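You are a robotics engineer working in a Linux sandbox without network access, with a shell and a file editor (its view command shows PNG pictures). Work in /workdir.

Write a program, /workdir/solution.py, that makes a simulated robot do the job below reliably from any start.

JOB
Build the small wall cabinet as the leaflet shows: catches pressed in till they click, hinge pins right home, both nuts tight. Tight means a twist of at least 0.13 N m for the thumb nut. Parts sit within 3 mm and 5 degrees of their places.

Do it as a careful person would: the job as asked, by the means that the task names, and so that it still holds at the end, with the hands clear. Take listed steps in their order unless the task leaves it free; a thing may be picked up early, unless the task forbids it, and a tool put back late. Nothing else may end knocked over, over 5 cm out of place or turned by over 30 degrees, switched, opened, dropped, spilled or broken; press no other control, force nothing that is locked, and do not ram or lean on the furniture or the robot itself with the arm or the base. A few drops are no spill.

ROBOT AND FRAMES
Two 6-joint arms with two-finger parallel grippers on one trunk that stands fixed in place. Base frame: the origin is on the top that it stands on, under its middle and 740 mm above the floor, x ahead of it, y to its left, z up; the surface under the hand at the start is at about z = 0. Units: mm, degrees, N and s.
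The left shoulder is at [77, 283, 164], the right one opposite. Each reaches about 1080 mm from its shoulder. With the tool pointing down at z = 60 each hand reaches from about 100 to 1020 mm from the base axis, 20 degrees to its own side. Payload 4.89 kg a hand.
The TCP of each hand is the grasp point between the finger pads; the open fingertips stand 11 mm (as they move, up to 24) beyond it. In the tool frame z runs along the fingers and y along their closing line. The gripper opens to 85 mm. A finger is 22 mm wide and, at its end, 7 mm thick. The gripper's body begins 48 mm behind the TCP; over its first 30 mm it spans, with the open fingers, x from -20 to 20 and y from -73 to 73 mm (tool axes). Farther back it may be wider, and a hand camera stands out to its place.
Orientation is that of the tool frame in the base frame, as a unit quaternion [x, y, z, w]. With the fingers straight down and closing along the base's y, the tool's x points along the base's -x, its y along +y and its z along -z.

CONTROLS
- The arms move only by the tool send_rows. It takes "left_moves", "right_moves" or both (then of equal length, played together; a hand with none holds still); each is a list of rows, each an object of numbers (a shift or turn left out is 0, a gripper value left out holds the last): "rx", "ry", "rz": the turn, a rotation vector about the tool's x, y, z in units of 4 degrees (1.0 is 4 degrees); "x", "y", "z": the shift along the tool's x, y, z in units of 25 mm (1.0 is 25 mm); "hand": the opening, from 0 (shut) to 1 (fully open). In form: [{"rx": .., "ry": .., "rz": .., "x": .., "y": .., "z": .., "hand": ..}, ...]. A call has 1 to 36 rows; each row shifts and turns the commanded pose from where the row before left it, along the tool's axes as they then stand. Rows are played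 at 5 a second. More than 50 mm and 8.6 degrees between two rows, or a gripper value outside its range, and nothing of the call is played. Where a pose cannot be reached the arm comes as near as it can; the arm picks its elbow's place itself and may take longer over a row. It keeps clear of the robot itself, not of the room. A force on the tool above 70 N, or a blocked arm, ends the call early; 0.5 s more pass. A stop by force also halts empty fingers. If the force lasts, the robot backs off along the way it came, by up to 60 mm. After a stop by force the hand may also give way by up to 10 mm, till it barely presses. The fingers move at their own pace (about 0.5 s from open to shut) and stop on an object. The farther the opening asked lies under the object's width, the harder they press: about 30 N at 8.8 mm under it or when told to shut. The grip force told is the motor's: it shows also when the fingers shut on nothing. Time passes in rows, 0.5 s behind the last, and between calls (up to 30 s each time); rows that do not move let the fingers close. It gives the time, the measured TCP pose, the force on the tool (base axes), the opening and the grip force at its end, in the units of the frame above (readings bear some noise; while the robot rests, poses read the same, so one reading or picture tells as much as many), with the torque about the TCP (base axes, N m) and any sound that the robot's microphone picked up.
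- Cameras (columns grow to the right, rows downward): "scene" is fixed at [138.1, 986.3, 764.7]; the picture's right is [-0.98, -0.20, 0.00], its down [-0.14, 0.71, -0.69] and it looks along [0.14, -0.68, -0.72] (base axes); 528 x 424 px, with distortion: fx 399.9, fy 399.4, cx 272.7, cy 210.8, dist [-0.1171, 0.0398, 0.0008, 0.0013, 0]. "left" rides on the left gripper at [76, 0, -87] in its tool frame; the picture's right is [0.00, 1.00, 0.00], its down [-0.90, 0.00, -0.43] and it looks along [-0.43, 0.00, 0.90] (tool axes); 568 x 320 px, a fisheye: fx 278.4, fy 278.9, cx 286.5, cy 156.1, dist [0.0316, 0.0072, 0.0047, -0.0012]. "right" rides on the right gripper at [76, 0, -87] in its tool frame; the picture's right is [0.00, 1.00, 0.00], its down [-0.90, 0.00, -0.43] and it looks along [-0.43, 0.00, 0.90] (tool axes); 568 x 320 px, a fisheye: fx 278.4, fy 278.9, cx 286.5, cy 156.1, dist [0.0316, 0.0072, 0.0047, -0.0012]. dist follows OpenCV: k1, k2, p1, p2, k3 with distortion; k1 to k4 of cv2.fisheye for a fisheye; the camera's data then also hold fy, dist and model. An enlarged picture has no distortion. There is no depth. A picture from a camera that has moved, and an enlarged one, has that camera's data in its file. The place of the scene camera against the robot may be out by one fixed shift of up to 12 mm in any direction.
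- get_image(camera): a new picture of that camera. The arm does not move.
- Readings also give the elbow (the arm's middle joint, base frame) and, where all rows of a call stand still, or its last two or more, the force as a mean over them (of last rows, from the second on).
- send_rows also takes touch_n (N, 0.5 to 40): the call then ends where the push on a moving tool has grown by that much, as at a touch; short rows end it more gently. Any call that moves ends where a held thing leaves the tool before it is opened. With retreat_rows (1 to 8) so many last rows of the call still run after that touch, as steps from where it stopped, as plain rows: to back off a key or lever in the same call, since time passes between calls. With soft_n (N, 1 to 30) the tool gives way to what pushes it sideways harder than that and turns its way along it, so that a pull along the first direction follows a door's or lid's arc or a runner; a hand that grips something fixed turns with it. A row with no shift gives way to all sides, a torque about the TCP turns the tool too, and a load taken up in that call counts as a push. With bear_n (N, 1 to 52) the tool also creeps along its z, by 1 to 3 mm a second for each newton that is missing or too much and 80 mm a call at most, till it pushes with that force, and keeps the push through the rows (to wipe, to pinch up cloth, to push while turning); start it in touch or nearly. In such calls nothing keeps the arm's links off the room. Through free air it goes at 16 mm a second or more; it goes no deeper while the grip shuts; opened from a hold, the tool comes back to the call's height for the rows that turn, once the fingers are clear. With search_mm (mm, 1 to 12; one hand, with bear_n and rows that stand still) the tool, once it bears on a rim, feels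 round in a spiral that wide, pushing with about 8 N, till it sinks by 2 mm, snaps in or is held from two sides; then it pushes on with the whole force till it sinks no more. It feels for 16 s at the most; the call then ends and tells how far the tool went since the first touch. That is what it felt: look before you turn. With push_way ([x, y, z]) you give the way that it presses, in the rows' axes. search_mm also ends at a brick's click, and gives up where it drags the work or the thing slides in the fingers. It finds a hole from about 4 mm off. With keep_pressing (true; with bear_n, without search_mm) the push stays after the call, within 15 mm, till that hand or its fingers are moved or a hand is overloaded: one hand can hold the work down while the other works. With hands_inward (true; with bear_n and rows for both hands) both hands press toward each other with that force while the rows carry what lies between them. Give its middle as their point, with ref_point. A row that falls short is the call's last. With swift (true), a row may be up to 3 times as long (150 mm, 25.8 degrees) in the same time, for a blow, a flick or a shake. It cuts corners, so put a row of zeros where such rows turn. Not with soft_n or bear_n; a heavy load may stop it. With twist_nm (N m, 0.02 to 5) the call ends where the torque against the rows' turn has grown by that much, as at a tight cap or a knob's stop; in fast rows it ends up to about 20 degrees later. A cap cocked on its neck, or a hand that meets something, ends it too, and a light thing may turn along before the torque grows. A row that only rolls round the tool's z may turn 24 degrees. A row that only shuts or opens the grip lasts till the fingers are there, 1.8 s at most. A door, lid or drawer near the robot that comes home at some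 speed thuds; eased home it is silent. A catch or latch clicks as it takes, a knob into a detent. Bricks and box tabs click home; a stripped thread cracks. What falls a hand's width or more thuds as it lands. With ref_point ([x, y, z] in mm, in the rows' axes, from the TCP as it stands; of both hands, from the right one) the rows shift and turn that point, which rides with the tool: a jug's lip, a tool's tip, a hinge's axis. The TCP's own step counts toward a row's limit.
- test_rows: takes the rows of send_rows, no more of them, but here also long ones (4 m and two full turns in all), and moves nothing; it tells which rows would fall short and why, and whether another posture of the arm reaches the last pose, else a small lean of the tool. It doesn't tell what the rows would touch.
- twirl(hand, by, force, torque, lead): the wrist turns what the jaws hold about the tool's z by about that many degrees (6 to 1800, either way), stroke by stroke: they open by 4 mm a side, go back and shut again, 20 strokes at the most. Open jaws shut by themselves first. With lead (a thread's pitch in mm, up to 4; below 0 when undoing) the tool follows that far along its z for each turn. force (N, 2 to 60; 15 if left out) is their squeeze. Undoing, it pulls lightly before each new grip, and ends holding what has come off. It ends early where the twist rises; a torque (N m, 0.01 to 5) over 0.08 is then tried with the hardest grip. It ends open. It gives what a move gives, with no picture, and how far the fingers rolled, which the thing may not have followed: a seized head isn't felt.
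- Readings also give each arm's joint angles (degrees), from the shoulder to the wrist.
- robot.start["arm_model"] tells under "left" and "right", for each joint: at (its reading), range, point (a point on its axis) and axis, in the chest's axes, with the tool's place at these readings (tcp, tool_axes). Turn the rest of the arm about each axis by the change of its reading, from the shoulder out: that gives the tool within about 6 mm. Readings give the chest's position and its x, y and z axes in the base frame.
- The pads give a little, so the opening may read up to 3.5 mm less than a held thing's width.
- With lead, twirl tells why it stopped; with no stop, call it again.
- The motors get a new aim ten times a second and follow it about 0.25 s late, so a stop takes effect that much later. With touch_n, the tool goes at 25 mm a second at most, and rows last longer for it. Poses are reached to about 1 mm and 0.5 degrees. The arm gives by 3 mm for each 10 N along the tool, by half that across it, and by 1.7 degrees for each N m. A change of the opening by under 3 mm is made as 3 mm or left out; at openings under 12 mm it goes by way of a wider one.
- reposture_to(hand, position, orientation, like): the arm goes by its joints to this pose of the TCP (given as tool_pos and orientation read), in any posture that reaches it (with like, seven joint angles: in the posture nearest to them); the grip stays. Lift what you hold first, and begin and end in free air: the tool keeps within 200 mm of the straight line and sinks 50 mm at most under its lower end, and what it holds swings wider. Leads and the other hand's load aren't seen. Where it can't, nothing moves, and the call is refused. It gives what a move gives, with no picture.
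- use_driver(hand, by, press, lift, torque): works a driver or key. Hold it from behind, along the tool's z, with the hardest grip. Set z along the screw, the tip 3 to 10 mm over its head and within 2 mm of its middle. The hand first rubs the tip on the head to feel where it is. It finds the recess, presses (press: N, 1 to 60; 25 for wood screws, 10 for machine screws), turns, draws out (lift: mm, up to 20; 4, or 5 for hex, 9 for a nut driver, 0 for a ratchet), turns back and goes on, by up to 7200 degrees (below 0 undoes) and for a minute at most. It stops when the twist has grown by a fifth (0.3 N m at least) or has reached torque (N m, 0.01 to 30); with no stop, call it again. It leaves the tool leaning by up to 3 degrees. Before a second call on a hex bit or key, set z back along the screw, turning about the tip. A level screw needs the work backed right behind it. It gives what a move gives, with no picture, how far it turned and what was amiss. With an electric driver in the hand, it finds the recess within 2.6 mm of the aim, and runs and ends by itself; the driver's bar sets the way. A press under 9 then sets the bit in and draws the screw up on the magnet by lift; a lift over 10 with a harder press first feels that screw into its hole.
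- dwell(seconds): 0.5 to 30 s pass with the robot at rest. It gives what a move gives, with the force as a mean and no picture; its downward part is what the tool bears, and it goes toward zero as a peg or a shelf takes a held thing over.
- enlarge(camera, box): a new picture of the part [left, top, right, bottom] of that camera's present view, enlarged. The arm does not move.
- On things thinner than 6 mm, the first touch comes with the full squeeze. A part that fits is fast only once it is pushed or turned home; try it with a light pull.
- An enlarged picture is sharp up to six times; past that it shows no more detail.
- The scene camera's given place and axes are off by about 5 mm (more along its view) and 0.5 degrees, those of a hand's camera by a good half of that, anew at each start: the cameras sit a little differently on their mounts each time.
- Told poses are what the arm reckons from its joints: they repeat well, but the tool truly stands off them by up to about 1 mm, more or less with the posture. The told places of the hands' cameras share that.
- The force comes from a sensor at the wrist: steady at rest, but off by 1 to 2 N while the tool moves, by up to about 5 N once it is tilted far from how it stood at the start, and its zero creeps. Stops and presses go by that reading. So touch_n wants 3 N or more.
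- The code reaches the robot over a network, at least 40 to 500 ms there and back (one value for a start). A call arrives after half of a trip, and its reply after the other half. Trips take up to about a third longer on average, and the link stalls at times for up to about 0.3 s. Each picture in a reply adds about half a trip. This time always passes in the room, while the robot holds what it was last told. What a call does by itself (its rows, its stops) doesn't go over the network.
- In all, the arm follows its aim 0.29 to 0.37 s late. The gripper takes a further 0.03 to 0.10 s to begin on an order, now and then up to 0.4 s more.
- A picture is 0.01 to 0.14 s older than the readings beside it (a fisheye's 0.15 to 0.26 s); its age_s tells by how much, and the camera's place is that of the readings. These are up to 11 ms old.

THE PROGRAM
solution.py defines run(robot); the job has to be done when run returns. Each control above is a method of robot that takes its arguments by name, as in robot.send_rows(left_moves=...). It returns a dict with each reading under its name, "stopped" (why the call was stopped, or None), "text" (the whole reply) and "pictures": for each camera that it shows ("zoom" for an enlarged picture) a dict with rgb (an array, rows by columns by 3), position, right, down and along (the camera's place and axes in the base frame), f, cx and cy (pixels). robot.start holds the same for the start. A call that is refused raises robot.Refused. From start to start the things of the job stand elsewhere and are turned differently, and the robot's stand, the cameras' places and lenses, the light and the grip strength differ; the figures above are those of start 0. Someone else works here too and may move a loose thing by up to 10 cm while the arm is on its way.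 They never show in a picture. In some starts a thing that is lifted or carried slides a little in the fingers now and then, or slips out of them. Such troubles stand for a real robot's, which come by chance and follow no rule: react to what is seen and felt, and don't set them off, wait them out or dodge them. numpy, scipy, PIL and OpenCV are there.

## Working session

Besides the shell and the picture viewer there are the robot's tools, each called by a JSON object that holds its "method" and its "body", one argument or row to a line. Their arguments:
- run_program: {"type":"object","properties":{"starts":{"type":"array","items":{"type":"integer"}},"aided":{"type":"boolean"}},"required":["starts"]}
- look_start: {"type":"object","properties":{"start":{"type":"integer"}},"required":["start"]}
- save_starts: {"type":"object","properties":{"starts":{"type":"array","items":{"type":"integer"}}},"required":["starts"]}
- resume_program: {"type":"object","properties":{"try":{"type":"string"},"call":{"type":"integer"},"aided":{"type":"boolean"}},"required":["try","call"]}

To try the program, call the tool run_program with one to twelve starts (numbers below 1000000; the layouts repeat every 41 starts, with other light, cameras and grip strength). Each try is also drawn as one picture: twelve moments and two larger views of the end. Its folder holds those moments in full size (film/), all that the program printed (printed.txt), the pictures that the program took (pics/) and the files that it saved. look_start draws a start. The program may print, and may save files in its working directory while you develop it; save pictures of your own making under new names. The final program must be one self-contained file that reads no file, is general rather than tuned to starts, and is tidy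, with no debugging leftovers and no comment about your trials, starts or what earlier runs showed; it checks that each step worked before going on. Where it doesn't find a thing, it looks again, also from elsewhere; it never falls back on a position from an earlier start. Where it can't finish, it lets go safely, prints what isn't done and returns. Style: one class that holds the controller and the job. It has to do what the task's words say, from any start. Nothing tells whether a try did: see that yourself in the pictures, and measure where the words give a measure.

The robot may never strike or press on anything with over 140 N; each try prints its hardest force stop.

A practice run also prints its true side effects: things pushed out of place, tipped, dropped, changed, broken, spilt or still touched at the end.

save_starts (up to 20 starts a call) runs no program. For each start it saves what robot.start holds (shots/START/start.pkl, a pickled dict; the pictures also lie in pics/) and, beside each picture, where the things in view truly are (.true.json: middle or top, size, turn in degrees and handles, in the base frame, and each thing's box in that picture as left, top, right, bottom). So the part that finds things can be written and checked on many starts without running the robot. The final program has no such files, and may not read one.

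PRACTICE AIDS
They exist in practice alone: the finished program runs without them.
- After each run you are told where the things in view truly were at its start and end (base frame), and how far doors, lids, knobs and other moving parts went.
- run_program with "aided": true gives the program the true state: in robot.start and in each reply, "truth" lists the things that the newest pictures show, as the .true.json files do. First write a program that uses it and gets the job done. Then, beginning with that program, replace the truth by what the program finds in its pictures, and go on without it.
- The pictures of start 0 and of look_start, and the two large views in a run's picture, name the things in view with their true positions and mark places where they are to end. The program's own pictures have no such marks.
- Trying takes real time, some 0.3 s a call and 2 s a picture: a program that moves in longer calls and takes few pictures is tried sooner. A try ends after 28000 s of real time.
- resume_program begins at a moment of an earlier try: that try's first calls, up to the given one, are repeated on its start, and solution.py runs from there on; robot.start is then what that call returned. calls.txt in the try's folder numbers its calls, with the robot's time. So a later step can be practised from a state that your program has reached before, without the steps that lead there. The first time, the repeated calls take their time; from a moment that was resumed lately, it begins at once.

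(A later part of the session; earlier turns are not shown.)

```bash
cd /workdir && cat src/20_motion*
```

```text
class CabinetBuilder:
    """The controller of both arms, and the job."""

    def __init__(self, robot):
        self.robot = robot
        self.state = robot.start
        self.mount = {hand: MOUNT for hand in HANDS}
        self.held = {hand: None for hand in HANDS}
        self.things = []
        self.cabinet = None
        self.bare_places = np.zeros((0, 3))
        self.clutter = np.array([[0.0, 0.0, -1000.0, 0.0]])
        self.mistaken = []
        self.hindered = []
        self.calibrated = set()
        pictures, model = robot.start["pictures"], robot.start["arm_model"]
        self.lens = {hand: pictures[hand] for hand in HANDS}
        told = [np.array(model[hand]["tool_axes"]).T @ MOUNT[:3, :3] for hand in HANDS]
        seen = [self.camera_axes(pictures[hand]) for hand in HANDS]
        self.axes_fix = Rotation.from_matrix([a @ b.T for a, b in zip(told, seen)]).mean().as_matrix()

    # ------------------------------------------------------------------ readings

    def call(self, name, **arguments):
        reply = getattr(self.robot, name)(**arguments)
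        if "clock" in reply:
            self.state = reply
        return reply

    def pose(self, hand):
        T = shift(*self.state[hand + "_tool_pos"])
        T[:3, :3] = Rotation.from_quat(self.state[hand + "_orientation"]).as_matrix()
        return T

    def width(self, hand):
        return self.state[hand + "_gripper_width"]

    def force(self, hand):
        return np.array(self.state[hand + "_contact_force"])

    def torque(self, hand):
        return np.array(self.state[hand + "_ft_torque"])

    # ------------------------------------------------------------------ reach and clearance

    @staticmethod
    def joints(hand, T):
        """The joint angles and the links (as balls) of an arm with its tool at T; None out of reach."""
        mirror = np.array([1.0, SIDE[hand], 1.0])
        tool_x, tool_z = T[:3, 0] * mirror, T[:3, 2] * mirror
        base = np.array([60.0, 420.0, 164.0])
        wrist3 = T[:3, 3] * mirror - 241.8 * tool_z
        out = wrist3 - base
        radius = np.hypot(out[0], out[1])
        if radius < 140:
            return None
        heading = np.arctan2(out[1], out[0]) + np.arcsin(134 / radius)
        ahead = np.array([np.cos(heading), np.sin(heading), 0.0])
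        inward = np.array([ahead[1], -ahead[0], 0.0])
        in_plane = np.hypot(tool_z @ ahead, tool_z[2])
        axis = (tool_z @ ahead * UP - tool_z[2] * ahead) / max(in_plane, 1e-6)
        wrist2 = wrist3 - 100 * axis
        far, high = (wrist2 - base) @ ahead, wrist2[2] - base[2]
        cosine = (far ** 2 + high ** 2 - 425 ** 2 - 392 ** 2) / (2 * 425 * 392)
        if abs(cosine) > 1:
            return None
        bend = np.arccos(cosine)
        lean = np.arctan2(far, high) - np.arctan2(392 * np.sin(bend), 425 + 392 * cosine)
        q = np.degrees([-heading, lean, bend, lean + bend - np.arctan2(axis @ ahead, axis[2]) + np.pi / 2,
                        np.arctan2(in_plane, tool_z @ inward),
                        np.arctan2(tool_x @ np.cross(tool_z, axis), -tool_x @ axis)])
        q[3] = (q[3] + 76) % 360 - 76
        if (q < (-168, -93, 8, -63, 12, -173)).any() or (q > (168, 110, 162.5, 270, 168, 173)).any():
            return None
        elbow = base + 425 * (np.sin(lean) * ahead + np.cos(lean) * UP)
        wrist1 = wrist2 - 127 * inward
        inner = np.vstack([beads(base - 150 * UP, base, 62, 5), beads(base + 35 * inward, base + 138 * inward, 60, 4),
                           beads(base + 138 * inward + (elbow - base) * 0.15, elbow + 138 * inward, 50, 10)])
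        middle = np.vstack([beads(elbow + 138 * inward, elbow, 60, 3), beads(elbow, wrist1, 42, 9)])
        outer = np.vstack([beads(wrist1, wrist2, 42, 4), beads(wrist2, wrist3, 42, 3),
                           beads(wrist3 - 15 * tool_z, wrist3 + 100 * tool_z, 40, 4)])
        for balls in (inner, middle, outer):
            balls[:, :3] *= mirror
        return q, inner, middle, outer

    @staticmethod
    @lru_cache(64)
    def gripper_balls(width):
        """The gripper and its camera in the tool frame."""
        tip, half = fingertip(width), width / 2
        balls = [[0, 0, -72, 26], [0, 0, -100, 37], [0, 0, -128, 38], [55, 0, -120, 20],
                 [81, 10, -98, 19], [81, -10, -98, 19]]
        for s in (1, -1):
            balls += [[x, s * (half + 3.3), tip - z, 3.4] for x in (-7.6, 0, 7.6) for z in (3.4, 10, 17)]
            balls += [[x, s * (half + 6), tip - 25, 7.5] for x in (-4, 4)]
            balls += [[x, s * (half + 12), tip - 40, 11] for x in (-4, 4)]
            balls += [[0, s * (half + 19), tip - 54, 14], [0, s * (0.5 * half + 36), -47, 14],
                      [0, s * (0.25 * half + 48), -65, 14], [0, s * 34, -75, 20]]
        return np.array(balls, float)

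    def hand_balls(self, hand, T, width=None):
        """The gripper at T with what it holds."""
        balls, thing = self.gripper_balls(self.width(hand) if width is None else width), self.held[hand]
        if thing is not None:
            balls = np.vstack([balls, np.c_[at(thing.in_hand, filling(thing.name)[:, :3]), filling(thing.name)[:, 3]]])
        return np.c_[at(T, balls[:, :3]), balls[:, 3]]

    @staticmethod
    def gap(a, b):
        return (cdist(a[:, :3], b[:, :3]) - a[:, None, 3] - b[None, :, 3]).min()

    def robot_gap(self, hand, T, width=None, other=None):
        """The least distance of the hand at T from the robot itself, the other hand being at `other`."""
        arm = self.joints(hand, T)
        if arm is None:
            return -np.inf
        moving = np.vstack([arm[3], self.hand_balls(hand, T, width)])
        least = min(self.gap(moving, arm[1]), 4 * (165 - arm[0][2]))
        moving = np.vstack([moving, arm[2], arm[1][-8:]])
        least = min(least, self.gap(moving, MAST))
        other = self.pose(OTHER[hand]) if other is None else other
        rest = self.joints(OTHER[hand], other)
        if rest is not None:
            least = min(least, self.gap(moving, np.vstack([*rest[1:], self.hand_balls(OTHER[hand], other)])))
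        return least

    def clearance(self, balls, ignore=()):
        """The least distance of balls from the wall and the known things."""
        boxes = [(thing.pose @ centre, half) for thing in self.things for centre, half in KINDS[thing.name].boxes
                 if not any(thing is other for other in (*ignore, *self.held.values()))]
        least = (WALL_X - balls[:, 0] - balls[:, 3]).min()
        if boxes:
            centres, halves = (np.array(column) for column in zip(*boxes))
            outside = np.abs((balls[:, :3] - centres[:, None, :3, 3]) @ centres[:, :3, :3]) - halves[:, None]
            least = min(least, (norm(np.maximum(outside, 0)) + np.minimum(outside.max(2), 0) - balls[:, 3]).min())
        return least

    def room_gap(self, hand, T, width=None):
        """The least distance of the arm with its hand at T from the table and the known things."""
        balls = np.vstack([*self.joints(hand, T)[2:], self.hand_balls(hand, T, width)])
        return min(self.clearance(balls), (balls[:, 2] - balls[:, 3]).min())

    # ------------------------------------------------------------------ motion

    @staticmethod
    def rows_along(poses, step=48.0, turn=8.4):
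        rows = []
        for A, B in zip(poses, poses[1:]):
            way, rotation = B[:3, 3] - A[:3, 3], turn_between(A, B)
            count = int(max(norm(way) / step, norm(rotation) / turn)) + 1
            for i in range(count):
                axes = (A @ spin(rotation * i / count))[:3, :3]
                values = np.r_[axes.T @ way / 25, rotation / 4] / count
                rows.append(dict(zip(("x", "y", "z", "rx", "ry", "rz"), values.tolist())))
        return rows

    def send(self, hand, rows, **options):
        """Plays rows, and gives the last reply."""
        for first in range(0, len(rows), 36):
            reply = self.call("send_rows", **{hand + "_moves": rows[first:first + 36]}, **options)
            self.check_load(hand)
            if reply["stopped"] or "out of reach" in reply["text"]:
                break
        return reply

    def move(self, hand, *poses, step=48.0, turn=8.4, rest=0, opening=None, **options):
        """Goes through the poses in straight lines and stands still for `rest` rows."""
        rows = self.rows_along([self.pose(hand), *poses], step, turn) + [{} for _ in range(rest)]
        if opening is not None:
            rows[0]["hand"] = opening / 85
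        return self.send(hand, rows, **options)

    def slide(self, hand, way, **options):
        """Shifts the tool by a vector in the base frame."""
        return self.move(hand, shift(*way) @ self.pose(hand), **options)

    def grip(self, hand, opening):
        return self.send(hand, [{"hand": opening / 85}])

    @staticmethod
    def arcs(hand, A, B):
        """The ways from A to B round the arm's base, for each way of turning the wrist."""
        base = np.array([60.0, 420.0 * SIDE[hand]])

        def coordinates(T):
            out = T[:2, 3] - base
            axis = np.cross(-UP, T[:3, 2])
            tilt = unit(axis) * np.degrees(np.arctan2(norm(axis), -T[2, 2]))
            return np.r_[np.arctan2(out[1], out[0]), norm(out), T[2, 3], yaw_of(spin(-tilt) @ T @ DOWN), tilt]

        a, b = coordinates(A), coordinates(B)
        short = wrap(b[3] - a[3])
        for roll in (short, short - np.copysign(360, short)):
            change = b - a
            change[3] = roll
            length = np.hypot(change[0] * max(a[1], b[1]), norm(change[1:3]))
            count = int(max(length / 46, np.hypot(roll, norm(change[4:])) / 8.2)) + 1
            steps = [a + change * i / count for i in range(1, count + 1)]
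            yield [shift(*base + c[1] * np.array([np.cos(c[0]), np.sin(c[0])]), c[2]) @ spin(c[4:])
                   @ spin(UP * c[3]) @ DOWN for c in steps]

    def way_is_clear(self, hand, poses, width, margin):
        last = self.joints(hand, self.pose(hand))
        for T in poses:
            arm = self.joints(hand, T)
            if arm is None or (last is not None and np.abs(arm[0] - last[0]).max() > 90):
                return False
            last = arm
        return all(self.robot_gap(hand, T, width) > margin and self.room_gap(hand, T, width) > 12 for T in poses)

    def ways(self, hand, goal, width):
        """Ways to the goal that are clear of what is known: up, round the base and down. Low ones first."""
        start = self.pose(hand)
        base = np.array([60.0, 420.0 * SIDE[hand]])
        for margin, rise in product((32.0, 10.0), (0, 40, 90, 160, 240)):
            height = max(start[2, 3], goal[2, 3]) + rise
            A, B = shift(z=height - start[2, 3]) @ start, shift(z=height - goal[2, 3]) @ goal
            easy = [shift(*unit(T[:2, 3] - base) * (np.clip(norm(T[:2, 3] - base), 430, 700) - norm(T[:2, 3] - base)))
                    @ T for T in (A, B)]
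            swing = np.diff([np.degrees(np.arctan2(*(T[:2, 3] - base)[::-1])) for T in (A, B)])[0]
            swung = frame((*base, 0), swing) @ shift(*-base)
            for stops in ([A, B], [A, *easy, B], [A, swung @ A, B], [A, inv(swung) @ B, B]):
                legs = [list(self.arcs(hand, P, Q)) for P, Q in zip(stops, stops[1:])]
                for choice in (0, 1):
                    across = [T for i, leg in enumerate(legs) for T in leg[choice if i == len(legs) // 2 else 0]]
                    if self.way_is_clear(hand, across, width, margin):
                        yield [T for T, wanted in ((A, height > start[2, 3] + 1),) if wanted] + across \
                            + [T for T, wanted in ((goal, height > goal[2, 3] + 1),) if wanted]

    def travel(self, hand, goal, then=(), opening=None, rest=3, step=48.0, turn=8.4):
        """Takes the hand through free air to a pose from which it can go on to `then`. Gives what hinders, if anything."""
        width = self.width(hand) if opening is None else max(opening, self.width(hand))
        verdict = "the other arm or a thing"
        for way in islice(self.ways(hand, goal, width), 4):
            outline = self.rows_along([self.pose(hand), *way[len(way) // 28::len(way) // 28 + 1], goal, *then], 2000, 170)
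            verdict = self.call("test_rows", **{hand + "_moves": outline})["text"]
            if "every row is in reach" in verdict:
                if self.move(hand, *way, step=step, turn=turn, rest=rest, opening=opening)["stopped"]:
                    raise RuntimeError("the hand met something on its way")
                return None if norm(self.pose(hand)[:3, 3] - goal[:3, 3]) < 12 else self.state["text"]
        return verdict

    def parked(self, hand, heading=75.0):
        """A pose out of the other hand's way, the arm pointing `heading` degrees to its own side."""
        side = SIDE[hand]
        return frame((60, 420 * side, 340), heading * side) @ shift(450, -134 * side, 0) @ DOWN

    def park(self, hand, heading=75.0):
        goal = self.parked(hand, heading)
        return norm(self.pose(hand)[:3, 3] - goal[:3, 3]) < 20 or not self.travel(hand, goal, rest=0)

    def parkings(self, hand, poses):
        """Where the other arm had best stand while the hand is at these poses; None for where it is."""
        def room(place):
            return min(self.robot_gap(hand, T, other=place) for T in poses)

        rooms = {heading: min(room(self.parked(OTHER[hand], heading)), 60) for heading in PARKING}
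        headings = sorted(PARKING, key=lambda heading: -rooms[heading])[:2]
        return [None] * int(room(None) >= rooms[headings[0]]) + headings if rooms[headings[0]] >= 0 else []

    def go(self, hand, goal, then=(), **options):
        """Travels to a pose, the other arm making room first where it has to. False if it cannot be done."""
        for heading in self.parkings(hand, (goal, *then)):
            if heading is not None:
                self.park(OTHER[hand], heading)
            hindrance = self.travel(hand, goal, then, **options)
            if hindrance is None or "other arm" not in hindrance:
                return hindrance is None
        return False
```

```bash
cd /workdir && cat src/30_vision* src/35_fit* src/40_find*
```

```text
    # ------------------------------------------------------------------ pictures

    @staticmethod
    def camera_axes(picture):
        return Rotation.from_matrix(np.array([picture["right"], picture["down"], picture["along"]]).T).as_matrix()

    def shoot(self, hand, points):
        """An enlarged picture from a hand at rest that just holds these points."""
        seen = at(inv(self.pose(hand) @ self.mount[hand]), points)
        seen = seen[:, :2] / np.maximum(seen[:, 2:], 0.4 * norm(seen)[:, None])
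        low, high = seen.min(0), seen.max(0)
        middle, half = (low + high) / 2, max((high - low).max() / 2, 0.17)
        ends = np.array([middle - (half, 0), middle + (half, 0)])
        lens = self.lens[hand]
        angle = np.arctan(norm(ends))
        angle = angle * (1 + np.polyval(np.r_[lens["dist"][::-1], 0], angle ** 2))
        pixels = (lens["cx"], lens["cy"]) + lens["f"] * angle[:, None] * unit(ends)
        rows, columns = lens["rgb"].shape[:2]
        row = int(np.clip(pixels[:, 1].mean(), 4, rows - 4))
        box = [int(np.clip(pixels[0, 0], 0, columns - 60)), row - 4, int(np.clip(pixels[1, 0], 60, columns)), row + 4]
        picture = self.call("enlarge", camera=hand, box=box)["pictures"]["zoom"]
        tool = self.pose(hand)
        tool[:3, :3] = self.axes_fix @ self.camera_axes(picture) @ MOUNT[:3, :3].T
        picture = {"rgb": picture["rgb"].astype(np.float32), "f": picture["f"], "hand": hand, "tool": tool,
                   "centre": np.array([picture["cx"], picture["cy"]]), "width": self.width(hand)}
        picture["free"] = self.free_view(picture)
        return picture

    @staticmethod
    def ring(centre, radius, count=16):
        angles = np.linspace(0, 2 * np.pi, count, endpoint=False)
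        return np.asarray(centre, float) + radius * np.c_[np.cos(angles), np.sin(angles), np.zeros(count)]


    def camera(self, picture):
        return picture["tool"] @ self.mount[picture["hand"]]

    @staticmethod
    def project(picture, points):
        """Pixels of points given in the camera's frame."""
        return picture["centre"] + picture["f"] * points[..., :2] / np.maximum(points[..., 2:], 1.0)

    def free_view(self, picture):
        """The mask of a picture's pixels that neither the robot nor its load hides."""
        hand = picture["hand"]
        balls = []
        for h, T in ((hand, picture["tool"]), (OTHER[hand], self.pose(OTHER[hand]))):
            arm = self.joints(h, T)
            balls += [self.hand_balls(h, T) + (0, 0, 0, 2.0 if h in self.calibrated else 6.0)]
            balls += [links + (0, 0, 0, 14.0) for links in (arm or ())[1:2 if h == hand else 4]]
        balls = np.vstack(balls)
        centres = at(inv(self.camera(picture)), balls[:, :3])
        mask = np.ones(picture["rgb"].shape[:2], np.uint8)
        for centre, radius in zip(centres, balls[:, 3]):
            if centre[2] > radius + 4:
                across = unit(np.cross(centre, (1.0, 0.0, 0.0)))
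                rim = at(np.c_[across, np.cross(unit(centre), across), centre, centre], self.ring((0, 0, 0), radius))
                cv2.fillConvexPoly(mask, self.project(picture, rim).clip(-4000, 4000).astype(np.int32), 0)
        mask[:4], mask[-4:], mask[:, :4], mask[:, -4:] = 0, 0, 0, 0
        return mask

    def in_sight(self, picture, points):
        """Which of the points (camera frame) the picture shows."""
        pixels = self.project(picture, points).clip(0, np.array(picture["free"].shape[::-1]) - 1).astype(int)
        return (points[..., 2] > 10) & (picture["free"][pixels[..., 1], pixels[..., 0]] > 0)

    def flatten(self, picture, image, centre, cells, scale):
        """An image of the picture as a map of the level plane round a centre, and where that map holds."""
        steps = np.arange(-cells, cells + 1) * scale
        points = np.asarray(centre, float) + np.dstack([*np.meshgrid(steps, steps), np.zeros((len(steps),) * 2)])
        points = at(inv(self.camera(picture)), points)
        blur = 0.4 * scale * picture["f"] / max(self.camera(picture)[2, 3] - centre[2], 50.0)
        pixels = self.project(picture, points).astype(np.float32)
        flat = cv2.remap(cv2.GaussianBlur(image, (0, 0), blur), pixels[..., 0], pixels[..., 1], cv2.INTER_LINEAR,
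                         None, cv2.BORDER_REPLICATE)
        return flat, self.in_sight(picture, points)

    @staticmethod
    def traced(edges, mapping):
        """Edges on a plane that `mapping` takes points to: places, directions and normals to the brighter side."""
        places = mapping(edges[:, :3])
        along = unit(mapping(edges[:, :3] + 0.1 * edges[:, 3:6]) - places)
        normals = along[:, ::-1] * (-1, 1)
        normals[((mapping(edges[:, :3] + 0.1 * edges[:, 6:]) - places) * normals).sum(1) < 0] *= -1
        return places, along, normals

    def scan(self, picture, shade, outline, pose, radius, turns, scale, count=1):
        """The best places (score, pose) of an outline, shifted up to a radius from a pose and turned about z."""
        eye = self.camera(picture)[:3, 3]
        level = at(pose, outline(at(inv(pose), eye))[:, :3])[:, 2].mean()
        centre = np.r_[pose[:2, 3], level]
        poses = [shift(*centre) @ spin(UP * turn) @ shift(*-centre) @ pose for turn in turns]
        traces = [self.traced(moved(T, outline(at(inv(T), eye))),
                              lambda p: (eye + (p - eye) * (level - eye[2]) / (p[:, 2:] - eye[2]) - centre)[:, :2] / scale)
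                  for T in poses]
        margin = int(max(np.abs(trace[0]).max() for trace in traces)) + 2
        cells = margin + int(radius / scale)
        flat, seen = self.flatten(picture, shade(picture["rgb"]), centre, cells, scale)
        flat = cv2.GaussianBlur(flat, (0, 0), 0.7)
        slope = np.array(np.gradient(flat)[::-1])
        maps = np.float32(np.r_[slope / (np.hypot(*slope) + 0.03 * np.abs(flat) + 1.0), [np.ones_like(flat)]] * seen)
        scores = []
        for places, _, normals in traces:
            sums = []
            for layer, values in zip(maps, (*normals.T, 1.0)):
                template = np.zeros((2 * margin + 1,) * 2, np.float32)
                np.add.at(template, tuple(np.round(places[:, ::-1] + margin).astype(int).T), values)
                sums.append(cv2.matchTemplate(layer, template, cv2.TM_CCORR))
            scores.append((sums[0] + sums[1]) / (0.2 * len(places) + 0.8 * np.maximum(sums[2], 0.4 * len(places))))
        best, which = np.max(scores, 0), np.argmax(scores, 0)
        rows, columns = np.nonzero(best >= cv2.dilate(best, np.ones((2 * int(6 / scale) + 3,) * 2)))
        order = np.argsort(-best[rows, columns])[:count]
        return [(float(best[r, c]), shift(*(np.array([c, r]) - cells + margin) * scale) @ poses[which[r, c]])
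                for r, c in zip(rows[order], columns[order])]

    def colours(self, picture, points):
        """The picture's colours at points of the base frame."""
        pixels = self.project(picture, at(inv(self.camera(picture)), points)).astype(np.float32)[None]
        return cv2.remap(picture["rgb"], pixels, None, cv2.INTER_LINEAR, None, cv2.BORDER_REPLICATE)[0]

    def match(self, picture, shade, edges, reach):
        """For edges in the camera's frame: the nearest like edges in the picture, their normals and contrasts."""
        pixels, along, normals = self.traced(edges, lambda points: self.project(picture, points))
        steps = np.arange(-np.ceil(reach) - 3, np.ceil(reach) + 3.1, 0.5)
        profile = 0
        for offset in (-1.5, 0, 1.5):
            grid = ((pixels + offset * along)[:, None] + normals[:, None] * steps[:, None]).astype(np.float32)
            profile += cv2.remap(shade, grid[..., 0], grid[..., 1], cv2.INTER_LINEAR, None, cv2.BORDER_REPLICATE) / 3
        slope = 2 * gaussian_filter1d(profile, 1.6, axis=1, order=1)
        slope = np.where(edges[:, 6:].any(1)[:, None], slope, np.abs(slope))
        peaks = np.zeros(slope.shape, bool)
        peaks[:, 5:-5] = (slope[:, 5:-5] >= slope[:, 4:-6]) & (slope[:, 5:-5] > slope[:, 6:-4])
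        merit = np.where(peaks, np.sqrt(np.maximum(slope, 0)) * np.exp(-0.5 * (steps / reach) ** 2), 0)
        best, rows = merit.argmax(1).clip(1, len(steps) - 2), np.arange(len(edges))
        a, b, c = (slope[rows, best + k] for k in (-1, 0, 1))
        offsets = steps[best] + (0.25 * (a - c) / np.minimum(a - 2 * b + c, -1e-6)).clip(-0.5, 0.5)
        return pixels + normals * offsets[:, None], normals, np.where(merit[rows, best] > 0, b, 0)

    def fit(self, views, pose, spread, reaches=(4.0, 2.0, 1.0, 0.5), hidden=True):
        """Moves a pose till its outlines lie on the edges of the pictures.

        A view is (picture, shade, outline). `spread` tells how far the pose may be off along and round its
        own axes, `reaches` how far (mm) each round looks. Gives the pose and the share of edges found.
        """
        spread, values, share = np.asarray(spread, float), np.zeros(6), 0.0
        shades = [np.ascontiguousarray(shade(picture["rgb"]), np.float32) for picture, shade, _ in views]

        def placed(v):
            return pose @ shift(*v[:3] * spread[:3]) @ spin(v[3:] * spread[3:])

        for reach in reaches:
            pairs = []
            for (picture, _, outline), shade in zip(views, shades):
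                to_camera = inv(self.camera(picture))
                T = to_camera @ placed(values)
                edges = outline(inv(T)[:3, 3])
                if hidden:
                    edges = edges[self.in_sight(picture, at(T, edges[:, :3]))]
                if len(edges) >= 4:
                    pixels = max(reach * picture["f"] / np.median(at(T, edges[:, :3])[:, 2]), 1.5)
                    found = self.match(picture, shade, moved(T, edges), pixels)
                    pairs.append((picture, to_camera, edges[:, :3], *found, np.full(len(edges), pixels)))
            if not pairs:
                return pose, 0.0
            contrast, width = (np.concatenate([pair[i] for pair in pairs]) for i in (5, 6))
            trust = np.minimum(contrast / (0.5 * np.percentile(contrast, 70) + 1e-6), 1) * (contrast > 1.0)

            def misses(v):
                return np.concatenate([((self.project(picture, at(to_camera @ placed(v), points)) - aims) * normals)
                                       .sum(1) for picture, to_camera, points, aims, normals, _, _ in pairs])

            for softness in (1.0, 0.5, 0.3, 0.3):
                miss = misses(values)
                slopes = np.array([(misses(values + 1e-3 * e) - miss) / 1e-3 for e in np.eye(6)])
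                weight = trust / (1 + (miss / (softness * width)) ** 2) ** 2 / np.maximum(width / 3, 1) ** 2
                values -= np.linalg.solve(slopes * weight @ slopes.T + np.eye(6), slopes @ (weight * miss) + values)
            share = np.mean((np.abs(misses(values)) < np.maximum(0.6 * width, 1.0)) & (contrast > 1.5))
        return placed(values), share

    # ------------------------------------------------------------------ finding things

    def add(self, name, pose):
        thing = SimpleNamespace(name=name, pose=pose, seat=None, in_hand=None, width=None)
        self.things.append(thing)
        return thing

    def forget(self, *things):
        self.things = [other for other in self.things if not any(other is thing for thing in things)]

    def loose(self, *names):
        return [thing for thing in self.things if thing.name in names and thing.seat is None]

    def fitted(self, name):
        return [thing for thing in self.things if thing.name == name and thing.seat is not None]

    def missing(self, name):
        """How many things of a kind have not been found."""
        return KINDS[name].count - sum(thing.name.split()[-1] == name.split()[-1] for thing in self.things)

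    def set_cabinet(self, pose):
        self.cabinet.pose = pose
        for thing in self.things:
            if thing.seat is not None:
                thing.pose = pose @ thing.seat

    @staticmethod
    def covers(thing, points, margin):
        outline, places = corners(thing.name, margin), at(inv(thing.pose), points)
        return ((places > outline.min(0)) & (places < outline.max(0)))[..., :2].all(-1)

    def taken_up(self, name, pose, but=None):
        """Whether another known thing is at this place."""
        carriers = ("strip", "rack") if KINDS[name].boxes[0][1][0] > 50 else ("strip",)
        return any(self.covers(thing, pose[:3, 3], 4.0) for thing in self.things
                   if thing is not but and thing.name not in carriers)

    def spot(self, picture, name, pose, radius, turns=None, count=40):
        """The places (score, pose) round a pose where a picture shows a thing of this kind, best first."""
        sort = KINDS[name]
        turns = np.arange(0, max(sort.turn, 1), sort.step) if turns is None else turns
        scale = min(sort.scale, max(radius / 30, sort.scale / 2))
        return [(score, T) for score, T in self.scan(picture, sort.shade, sort.outline, pose, radius, turns, scale, count)
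                if score > sort.least and (not sort.looks or sort.looks(lambda points: self.colours(picture, at(T, points))))]

    def heights(self, name, pose):
        """The heights at which a thing may rest at a place."""
        heights = KINDS[name].heights
        for carrier in self.loose("strip" if name in SMALL_PARTS + ("pin",) else "rack" if name == "rail" else None):
            return [max(heights) if self.covers(carrier, pose[:3, 3], 3.0) else min(heights)]
        return heights

    def along_sight(self, picture, pose, height):
        """A pose moved along the line of sight to a height."""
        sight = pose[:3, 3] - self.camera(picture)[:3, 3]
        return shift(*sight * (height - pose[2, 3]) / sight[2]) @ pose

    def pick_out(self, name, pictures):
        """Adds the missing things of a kind where the pictures show them best and agree."""
        sort, found = KINDS[name], []
        for i, picture in enumerate(pictures if self.missing(name) else ()):
            for score, T in self.spot(picture, name, frame((*at(picture["tool"], (-20, 0, 0))[:2], sort.heights[0])), 330):
                score -= 0.12 * sum(other == name and norm(place - T[:2, 3]) < 20 for other, place in self.mistaken)
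                if name in SMALL_PARTS:
                    score -= 0.4 * max(0.8 - self.openness(picture, T[:3, 3]), 0)
                if score > sort.least and 0 < T[0, 3] < 640 and norm(self.clutter[:, :2] - T[:2, 3]).min() > 12:
                    found += [(score - 0.005 * k, i, self.along_sight(picture, T, height))
                              for k, height in enumerate(self.heights(name, T))]
        if not found:
            return
        scores, sources, poses = (np.array(column) for column in zip(*found))
        backing = (scores - sort.least) * np.exp(-(cdist(poses[:, :3, 3], poses[:, :3, 3]) / 12) ** 2)
        merits = scores + 0.25 * sum((backing * (sources == i)).max(1) * (sources != i) for i in set(sources))
        for k in np.argsort(-merits):
            if self.missing(name) and not self.taken_up(name, poses[k]):
                self.add(name, self.hinge_side(pictures[sources[k]], name, poses[k]) if name in ("cabinet", "door") else poses[k])

    def hinge_side(self, picture, name, pose):
        """The pose or its half turn, whichever has the knuckles where the picture shows them."""
        outline = knuckle_outline(((98, 112), (136, 150)), HINGE_Z) if name == "cabinet" else knuckle_outline(((113, 135),), 0.5)
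        pose, _ = self.fit([(picture, lightness, KINDS[name].outline)], pose, (5, 5, 5, 0, 0, 2), (4, 2, 1))
        return max((pose @ S for S in HALF_TURN),
                   key=lambda T: self.scan(picture, lightness, outline, T, 4, (0,), 1.0)[0][0])

    def shows_table(self, picture, points):
        """Which of the points a picture shows at all, and which of them with the bare table behind."""
        if "hues" not in picture:
            rgb = cv2.GaussianBlur(picture["rgb"], (0, 0), 1.5)
            hues = rgb / (rgb.sum(-1, keepdims=True) + 1)
            free = hues[picture["free"] > 0]
            green = free @ (-0.75, 1, -0.25)
            picture["hues"] = hues - np.median(free[green >= np.percentile(green, 75)], 0)
        shown = self.in_sight(picture, at(inv(self.camera(picture)), points))
        return shown, shown & (norm(self.colours(dict(picture, rgb=picture["hues"]), points)) < 0.035)

    def openness(self, picture, place):
        """The share of bare table or strip round a place."""
        around = self.ring(place * (1, 1, 0.5), 23, 24)
        shown, bare = self.shows_table(picture, around)
        for strip in self.loose("strip"):
            bare |= self.covers(strip, around, 8.0)
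        return bare[shown].sum() / max(shown.sum(), 8)

    def map_table(self, pictures):
        """Notes the bare places on the table, and tall things that are not part of the job."""
        def against_table(points):
            return np.any([self.shows_table(picture, points) for picture in pictures], 0)

        points = np.array([(x, y, 0.0) for x in range(130, 560, 25) for y in range(-400, 420, 25)])
        self.bare_places = points[np.all([against_table(points + offset)[1] for offset in self.ring((0, 0, 0), 22, 8)], 0)]
        xs, ys = np.meshgrid(np.arange(100, 640, 8.0), np.arange(-760, -150, 8.0))
        points = np.c_[xs.ravel(), ys.ravel(), np.full(xs.size, 65.0)]
        seen, bare = against_table(points)
        strange = seen & ~bare
        for thing in self.things:
            strange &= ~self.covers(thing, points, 25.0)
        strange = cv2.morphologyEx(strange.reshape(xs.shape).astype(np.uint8), cv2.MORPH_OPEN, np.ones((4, 4)))
        columns = points[strange.ravel() > 0]
        self.clutter = np.vstack([(0, 0, -1000, 0), *(np.c_[columns[:, :2], np.full((len(columns), 2), (z, 5))]
                                                      for z in (25, 45, 62, 80))])

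    def add_fixtures(self, pictures):
        """The leaflet behind the cabinet, the rack under the boards and the strip under the pins."""
        if self.missing("leaflet"):
            far_side = at(self.cabinet.pose, corners("cabinet"))[:, 0].max()
            behind = frame((far_side + 30, self.cabinet.pose[1, 3], 0))
            leaflets = [entry for picture in pictures for entry in self.spot(picture, "leaflet", behind, 140, (-2, 0, 2))
                        if 0 < entry[1][0, 3] - far_side < 130]
            self.add("leaflet", max(leaflets, key=lambda entry: entry[0])[1] if leaflets else shift(-15) @ behind)
        divider, rails = self.loose("divider"), self.loose("rail")
        if divider and rails:
            self.forget(*self.loose("rack"))
            side = np.sign(at(inv(divider[0].pose), rails[0].pose[:3, 3])[1])
            self.add("rack", divider[0].pose @ shift(0, side * 106, -35))
        pins = [thing.pose[:3, 3] for thing in self.loose("pin")]
        if len(pins) == 2 and abs(norm(pins[1] - pins[0]) - 322) < 25:
            self.forget(*self.loose("strip"))
            along = pins[1] - pins[0]
            self.add("strip", frame((*np.mean(pins, 0)[:2], 0), np.degrees(np.arctan2(along[1], along[0]))))

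    def take_stock(self, pictures):
        """Notes where the parts that are not fitted yet lie."""
        self.forget(*self.loose(*PARTS))
        self.clutter = self.clutter[:1]
        self.pick_out("cabinet", pictures)
        if self.missing("cabinet"):
            return
        self.cabinet, = self.loose("cabinet")
        for name in LARGE_PARTS:
            self.add_fixtures(pictures)
            self.pick_out(name, pictures)
        self.add_fixtures(pictures)
        self.map_table(pictures)
        for name in SMALL_PARTS:
            self.pick_out(name, pictures)

    def survey(self):
        """Looks over the table, and from more places if something is missing."""
        pictures = []
        for views in VIEWS:
            for hand, place, yaw in views:
                if self.go(hand, frame(place, yaw) @ DOWN, opening=85):
                    sight = at(self.pose(hand) @ MOUNT, [(-198, -270, 300), (198, 126, 300)])
                    pictures.append(self.shoot(hand, sight))
            self.take_stock(pictures)
            if len(self.mistaken) < 2 and not any(self.missing(name) for name in PARTS):
                break
        self.note("stock", [(t.name, *t.pose[:2, 3].round().tolist(), round(yaw_of(t.pose))) for t in self.things if t.seat is None])
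        if self.cabinet is None:
            raise RuntimeError("the cabinet was not found")

    def examine(self, hand, thing, radius=14.0):
        """Measures a thing from where the hand is; False if it is not within the radius of its known place."""
        sort = KINDS[thing.name]
        picture = self.shoot(hand, at(thing.pose, corners(thing.name, radius + 6)))
        turns = np.arange(-3 * sort.step, 3.1 * sort.step, sort.step / 2) if sort.turn else (0,)
        if thing.name == "lying catch":
            turns = np.arange(0, 360, 10)
        found = []
        for height in self.heights(thing.name, thing.pose):
            guess = self.along_sight(picture, thing.pose, height)
            for _, T in [entry for entry in self.spot(picture, thing.name, guess, radius, turns, 5)
                         if not self.taken_up(thing.name, entry[1], thing)][:1]:
                T, share = self.fit([(picture, sort.shade, sort.outline)], T,
                                    (3, 3, 0.3 + 2 * sort.pitch, 0, sort.pitch, 5 * bool(sort.turn)), (2, 1, 0.5, 0.3))
                found.append((norm(T[:2, 3] - thing.pose[:2, 3]), share, T))
        self.note(thing.name, "examine", [(round(d, 1), round(share, 2), T[:3, 3].round(1), round(yaw_of(T), 1), round(57.3 * T[2, 0], 1)) for d, share, T in found])
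        if found:
            thing.pose = min(found, key=lambda entry: 0.04 * entry[0] - entry[1])[2]
        return bool(found)

    def find_cabinet(self, picture, radius=12.0):
        """Measures the cabinet in a picture; False if it is not within the radius of its known place."""
        shut = self.fitted("door")
        outline, offset = (door_outline, shut[0].seat) if shut else (cabinet_outline, np.eye(4))
        span = 3.0 if radius < 30 else 30.0
        score, pose = self.scan(picture, lightness, outline, self.cabinet.pose @ offset, radius,
                                np.arange(-span, span + 0.1, 1.0), 1.5 if radius < 30 else 2.5)[0]
        pose, share = self.fit([(picture, lightness, outline)], pose, (4, 4, 0.5, 0.05, 0.05, 2), (2.5, 1.2, 0.6, 0.4))
        pose = pose @ inv(offset)
        self.note("cabinet", round(score, 2), round(share, 2), pose[:3, 3].round(2), round(yaw_of(pose), 2))
        if share < 0.7 or score < 0.45:
            return False
        self.set_cabinet(frame(pose[:3, 3], yaw_of(pose)))
        return True

    def glance(self, hand):
        """Measures the cabinet from where the hand is."""
        picture = self.shoot(hand, at(self.cabinet.pose, corners("cabinet", 8))[1::2])
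        return self.find_cabinet(picture)

    def over_cabinet(self, hand, height, opening=None):
        """Takes the hand over the cabinet, the camera looking across it."""
        centre = self.cabinet.pose[:3, 3]
        yaw = (yaw_of(self.cabinet.pose) + 45) % 90 - 45
        towards = unit(np.array([60.0, 420.0 * SIDE[hand], 0.0]) - centre)
        return any(self.go(hand, frame(centre + nearer * towards, yaw) @ shift(-25, 0, height) @ DOWN, opening=opening)
                   for nearer in (0, 40, 80, 130))

    def look_for_cabinet(self, hand):
        for height, radius in ((250, 130), (340, 160)):
            if self.over_cabinet(hand, height):
                picture = self.shoot(hand, at(self.cabinet.pose, corners("cabinet", height / 5)))
                if self.find_cabinet(picture) or self.find_cabinet(picture, radius):
                    return picture
        raise RuntimeError("the cabinet was not found")

    def calibrate(self, hand):
        """Finds how the camera sits on the hand: its tilt from the cabinet's rim, its place from the fingers."""
        high = self.look_for_cabinet(hand)
        rim, share = self.fit([(high, lightness, cabinet_outline)], self.cabinet.pose, (5, 5, 5, 1, 1, 1), (2, 1, 0.5, 0.5))
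        if share > 0.8:
            turn = spin(high["tool"][:3, :3].T @ np.degrees(np.cross(rim[:3, 2], UP)))
            self.mount[hand] = shift(*MOUNT[:3, 3]) @ turn @ shift(*-MOUNT[:3, 3]) @ MOUNT
        views = []
        for opening in (24.0, 70.0):
            self.over_cabinet(hand, 150, opening)
            half, tip = self.width(hand) / 2 + 14, fingertip(self.width(hand))
            picture = self.shoot(hand, at(self.pose(hand), [(11, y, z) for y in (-half, half) for z in (tip + 12, tip - 20)]))
            picture["tool"] = np.eye(4)
            views.append((picture, lightness, lambda eye, width=picture["width"]: finger_outline(width)))
        fingers, _ = self.fit(views[:1], np.eye(4), (6, 6, 0, 0, 0, 0), (7, 3, 1), hidden=False)
        fingers, share = self.fit(views, fingers, (4, 4, 4, 0, 0, 0.5), (3, 1.5, 0.6, 0.3), hidden=False)
        self.mount[hand] = inv(fingers) @ self.mount[hand]
        self.note("mount", hand, round(share, 2), (self.mount[hand] - MOUNT)[:3, 3].round(2), turn_between(MOUNT, self.mount[hand]).round(2))
        self.calibrated.add(hand)
        self.find_cabinet(high)
```

```bash
cd /workdir && cat src/50_handle*
```

```text
    # ------------------------------------------------------------------ taking and placing

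    def ease(self, hand, T, width, thing, lift):
        """How well the hand can work at T on a thing, coming from `lift` behind; below 0 where it cannot."""
        behind = T @ shift(z=-lift)
        arms = [self.joints(hand, pose) for pose in (T, behind)]
        if None in arms:
            return -np.inf
        gripper = self.gripper_balls(width)
        balls = np.vstack([np.c_[at(T, gripper[:, :3]), gripper[:, 3]], arms[0][3]])
        room = self.clearance(balls, [thing]) + 1
        if room < 0 or (balls[:, 2] - balls[:, 3]).min() < -0.5:
            return -np.inf
        robot = -np.inf
        for heading in PARKING:
            other = self.parked(OTHER[hand], heading)
            robot = max(robot, min(self.robot_gap(hand, pose, width, other) for pose in (T, behind)))
            if robot > 55:
                break
        if robot < 8:
            return -np.inf
        sight = self.clearance(beads(at(behind, MOUNT[:3, 3]), at(T, (0, 0, 10)), 4, 30), [thing]) > 0
        tried = sum(np.exp(-norm((T - H)[:3, 3]) / 30 - min(norm(turn_between(T, H @ S)) for S in HALF_TURN) / 30)
                    for other, H in self.hindered if other == hand)
        merit = 200 + 2 * min(room, 12) + 3 * min(robot, 30) + min(robot, 55) + 25 * sight + min(arms[0][0][2], 60) / 3 \
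            + 3 * min(self.gap(balls, self.clutter), 10) - 80 * tried \
            - np.degrees(np.arccos(min(-T[2, 2], 1))) - max(abs(arms[0][0][5]) - 60, 0) / 12
        return max(merit, 1)

    def plans(self, thing, places, grasps):
        """The ways (merit, hand, grasp, width, turn) of taking a thing to one of the places, best first."""
        plans = []
        for hand in HANDS:
            for rank, (grasp, width) in enumerate(grasps):
                with self.imagine(thing, thing.pose, hand, inv(grasp)):
                    picks = [(self.ease(hand, thing.pose @ S @ grasp, width + 14, thing, 100), S)
                             for S in KINDS[thing.name].alike]
                    there = max(self.ease(hand, place @ grasp, width + 6, thing, 60) for place in places) \
                        if max(here for here, _ in picks) > 0 else -np.inf
                plans += [(here + there - rank, hand, grasp, width, S) for here, S in picks if here + there > 0]
        return sorted(plans, key=lambda plan: -plan[0])

    def settle(self, hand, goal, back=(0, 0, 4), turns=True):
        """Aims the tool closely at a pose. Each move ends a little off at random, so the misses are averaged."""
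        self.move(hand, goal, step=25, rest=3)
        for count in range(1, 7):
            T = self.pose(hand)
            turn = turn_between(T, goal) * turns
            askew = abs(turn[2]) > 0.15 or norm(turn) > 0.4
            end = shift(*(goal - T)[:3, 3] / count) @ T @ spin(turn * askew)
            if self.move(hand, shift(*back) @ end @ spin(UP * 1.2 * askew), end, rest=3)["stopped"]:
                raise RuntimeError("the hand met something")
            if count > 1 and not askew:
                return

    def back_off(self, hand, distance):
        return self.move(hand, self.pose(hand) @ shift(z=-distance), step=30, rest=2)

    def check_load(self, hand):
        thing = self.held[hand]
        if thing is not None and self.width(hand) < thing.width - 4:
            self.held[hand] = None
            self.forget(thing)
            self.note("LOST", thing.name, self.pose(hand)[:3, 3])
            raise RuntimeError("the " + thing.name + " slipped out of the fingers")

    def take(self, hand, thing, grasp, width, turn):
        """Measures a thing from behind its grasp, grips it and lifts it."""
        if not self.examine(hand, thing):
            self.forget(*self.loose(*PARTS))
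            self.mistaken.append((thing.name, thing.pose[:2, 3]))
            raise RuntimeError("the " + thing.name + " was not where it had been seen")
        goal = thing.pose @ turn @ grasp
        tips = at(goal, [(x, y, fingertip(width)) for x in (-11, 11) for y in (-width / 2, width / 2)])
        goal = shift(z=max(0.8 - tips[:, 2].min(), 0)) @ goal
        self.settle(hand, goal @ shift(z=-28))
        self.move(hand, self.pose(hand) @ shift(z=28), touch_n=6, step=5, rest=2)
        if at(inv(goal), self.pose(hand)[:3, 3])[2] > -3:
            self.grip(hand, 0)
        self.note("  grip", self.width(hand), self.force(hand), at(inv(goal), self.pose(hand)[:3, 3]).round(2))
        if not width - 3.5 < self.width(hand) < width + 1.5:
            self.grip(hand, width + 14)
            self.back_off(hand, 80)
            self.hindered.append((hand, goal))
            raise RuntimeError("the grip missed the " + thing.name)
        error = inv(self.pose(hand)) @ thing.pose @ turn @ grasp
        thing.in_hand = shift(error[0, 3], 0, error[2, 3]) @ spin((0, turn_between(np.eye(4), error)[1], 0)) @ inv(grasp)
        thing.width, self.held[hand] = width, thing
        for heading in self.parkings(hand, [self.pose(hand) @ shift(z=-z) for z in (60, 104)])[:1]:
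            if heading is not None and self.robot_gap(hand, self.pose(hand) @ shift(z=-104)) < 20:
                self.park(OTHER[hand], heading)
        self.slide(hand, UP * 14, step=5)
        self.back_off(hand, 90)

    def pick(self, thing, plans):
        """Takes a thing by the first plan that the arm can follow; gives the hand, or None."""
        tried = []
        for _, hand, grasp, width, turn in plans:
            T = thing.pose @ turn @ grasp
            if len(tried) < 14 and not any(h == hand and np.allclose(T, H, atol=0.4) for h, H in tried):
                tried.append((hand, T))
                if self.go(hand, T @ shift(z=-100), [T], opening=width + 14):
                    self.note("pick", thing.name, hand, round(_), "lean", round(np.degrees(np.arccos(min(-T[2, 2], 1)))), "at", grasp[:3, 3].round())
                    self.take(hand, thing, grasp, width, turn)
                    return hand
                self.hindered.append((hand, T))
        return None

    def carry(self, hand, places, offset, **options):
        """Takes the held thing to `offset` beside the handiest of the places; gives its number, or None."""
        thing = self.held[hand]
        poses = [place @ inv(thing.in_hand) for place in places]
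        merits = [self.ease(hand, T, thing.width + 6, thing, 60) for T in poses]
        for i in np.argsort(merits)[::-1][:12]:
            if self.go(hand, shift(*offset) @ poses[i], [poses[i]], **options):
                return i
        return None

    def aim(self, hand, seat):
        """The tool's pose that has the held thing on a seat of the cabinet."""
        return self.cabinet.pose @ seat @ inv(self.held[hand].in_hand)

    def lower(self, hand, goal, force=5.0, beyond=2.0, step=5.0):
        """Goes down to a pose till it is felt; gives how far short of it the tool ended."""
        self.slide(hand, UP * (goal[2, 3] - beyond - self.pose(hand)[2, 3]), touch_n=force, step=step, rest=1)
        return self.pose(hand)[2, 3] - goal[2, 3]

    def feel_in(self, hand, force=8.0, reach=3.5, **options):
        return self.send(hand, [{}] * 2, bear_n=force, search_mm=reach, **options)

    def release(self, hand, seat=None, wider=9.0, back=80.0):
        thing, self.held[hand] = self.held[hand], None
        thing.seat = seat
        thing.pose = self.pose(hand) @ thing.in_hand if seat is None else self.cabinet.pose @ seat
        self.grip(hand, thing.width + wider)
        self.back_off(hand, back)

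    def put_down(self, hand, places):
        """Sets the held thing down on one of the places."""
        thing = self.held[hand]
        chosen = self.carry(hand, places, UP * 45)
        if chosen is None:
            raise RuntimeError("no way to put the " + thing.name + " down")
        goal = places[chosen] @ inv(thing.in_hand)
        self.settle(hand, shift(z=12) @ goal)
        self.note("  down", round(self.lower(hand, goal, 3.5, 1.0, 2.5), 2))
        self.release(hand)
        thing.pose[2, 3] = places[chosen][2, 3]

    def free_spots(self, thing):
        """Bare places on the table, roomy and central ones first."""
        points = self.bare_places
        rooms = [min(self.clearance(np.array([(x, y, z, 0) for z in (8, 60)]), [thing]),
                     norm(self.clutter[:, :2] - (x, y)).min(), 70) for x, y, _ in points]
        spots = []
        for i in np.argsort(0.12 * norm(points - (240, 0, 0)) - rooms):
            if rooms[i] > 25 and all(norm(points[i] - spot) > 55 for spot in spots):
                spots.append(points[i])
        return spots[:6]

    def shift_nearer(self, thing, places):
        """Moves a thing to a free spot from where one hand can take it to the places."""
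        sort, options = KINDS[thing.name], []
        for spot in self.free_spots(thing):
            poses = [frame(spot + UP * min(sort.heights), yaw) for yaw in range(0, 360, 30)]
            for pose in poses if sort.turn else poses[:1]:
                balls = filling(thing.name)
                if self.clearance(np.c_[at(pose, balls[:, :3]), balls[:, 3]], [thing]) > 12:
                    with self.imagine(thing, pose):
                        options += [(plan[0], pose) for plan in self.plans(thing, places, sort.grasps)[:1]]
            if len(options) > (5 if sort.turn else 1):
                break
        options.sort(key=lambda option: -option[0])
        rests = [pose @ S for merit, pose in options[:5] if merit > options[0][0] - 40
                 for S in (sort.alike[::3] if not sort.turn else [np.eye(4)])]
        hand = rests and self.pick(thing, self.plans(thing, rests, sort.grasps + list(sort.makeshift)))
        if not hand:
            raise RuntimeError("no hand can take the " + thing.name)
        self.put_down(hand, rests)

    @contextmanager
    def imagine(self, thing, pose, hand=None, in_hand=None):
        """Has a thing at a pose, or in a hand, for the time of planning."""
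        truth = thing.pose, thing.in_hand, self.held
        thing.pose, thing.in_hand = pose, in_hand
        self.held = {h: thing if h == hand else self.held[h] for h in HANDS}
        yield
        thing.pose, thing.in_hand, self.held = truth

    def fetch(self, name, places):
        """Gets a thing of this kind into a hand that can bring it to one of the places; gives that hand."""
        for hand in HANDS:
            if self.held[hand] is not None and self.held[hand].name == name:
                return hand
        if not self.loose(name):
            self.survey()
        if not self.loose(name):
            raise RuntimeError("no " + name + " was found")
        for relays_left in (2, 1, 0):
            choices = [(self.plans(thing, places, KINDS[name].grasps), thing) for thing in self.loose(name)]
            for plans, thing in sorted(choices, key=lambda choice: -choice[0][0][0] if choice[0] else 0):
                hand = self.pick(thing, plans)
                if hand:
                    return hand
            if relays_left:
                self.shift_nearer(self.loose(name)[0], places)
        raise RuntimeError("no hand can bring the " + name)

    def bring(self, name, seat, offset):
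        """Fetches a part to `offset` (cabinet's axes) beside its seat and measures the cabinet from there.

        Gives the hand and the seat, turned as the part is.
        """
        seats = [seat @ S for S in KINDS[name].alike]
        hand = self.fetch(name, [self.cabinet.pose @ T for T in seats])
        for _ in range(2):
            chosen = self.carry(hand, [self.cabinet.pose @ T for T in seats], self.cabinet.pose[:3, :3] @ offset)
            if chosen is None:
                raise RuntimeError("no way to the cabinet with the " + name)
            if self.glance(hand):
                self.measure_held(hand)
                return hand, seats[chosen]
            self.look_for_cabinet(hand)
        raise RuntimeError("the cabinet could not be measured")

    def measure_held(self, hand):
        thing = self.held[hand]
        points = at(thing.in_hand, corners(thing.name, 5))
        points[:, 0] = np.maximum(points[:, 0], -18)
        self.shoot(hand, at(self.pose(hand), points))

    def measure_door(self, hand):
        """The door can swivel on the stud that it is held by."""
        door = self.held[hand]
        self.held[hand] = None
        picture = self.shoot(hand, at(self.pose(hand), [(x, y, 26) for x in (-40, 190) for y in (-170, 170)]))
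        self.held[hand] = door
        stud = shift(*at(inv(door.in_hand), (0, 0, 18)))

        def outline(eye):
            return moved(inv(stud), door_outline(eye))

        score, pose = self.scan(picture, lightness, outline, picture["tool"] @ door.in_hand @ stud, 3, np.arange(-20, 20.1), 1.5)[0]
        pose, share = self.fit([(picture, lightness, outline)], pose, (1.5, 1.5, 1.5, 1.5, 1.5, 2), (4, 2, 1, 0.5, 0.5))
        change = inv(picture["tool"] @ door.in_hand @ stud) @ pose
        self.note("  held door", round(score, 2), round(share, 2), change[:3, 3].round(2), turn_between(np.eye(4), change).round(2))
        if share < 0.7:
            raise RuntimeError("the door could not be measured in the hand")
        door.in_hand = inv(picture["tool"]) @ pose @ inv(stud)
        return pose @ inv(stud)

    def note(self, *words):
        pass
```

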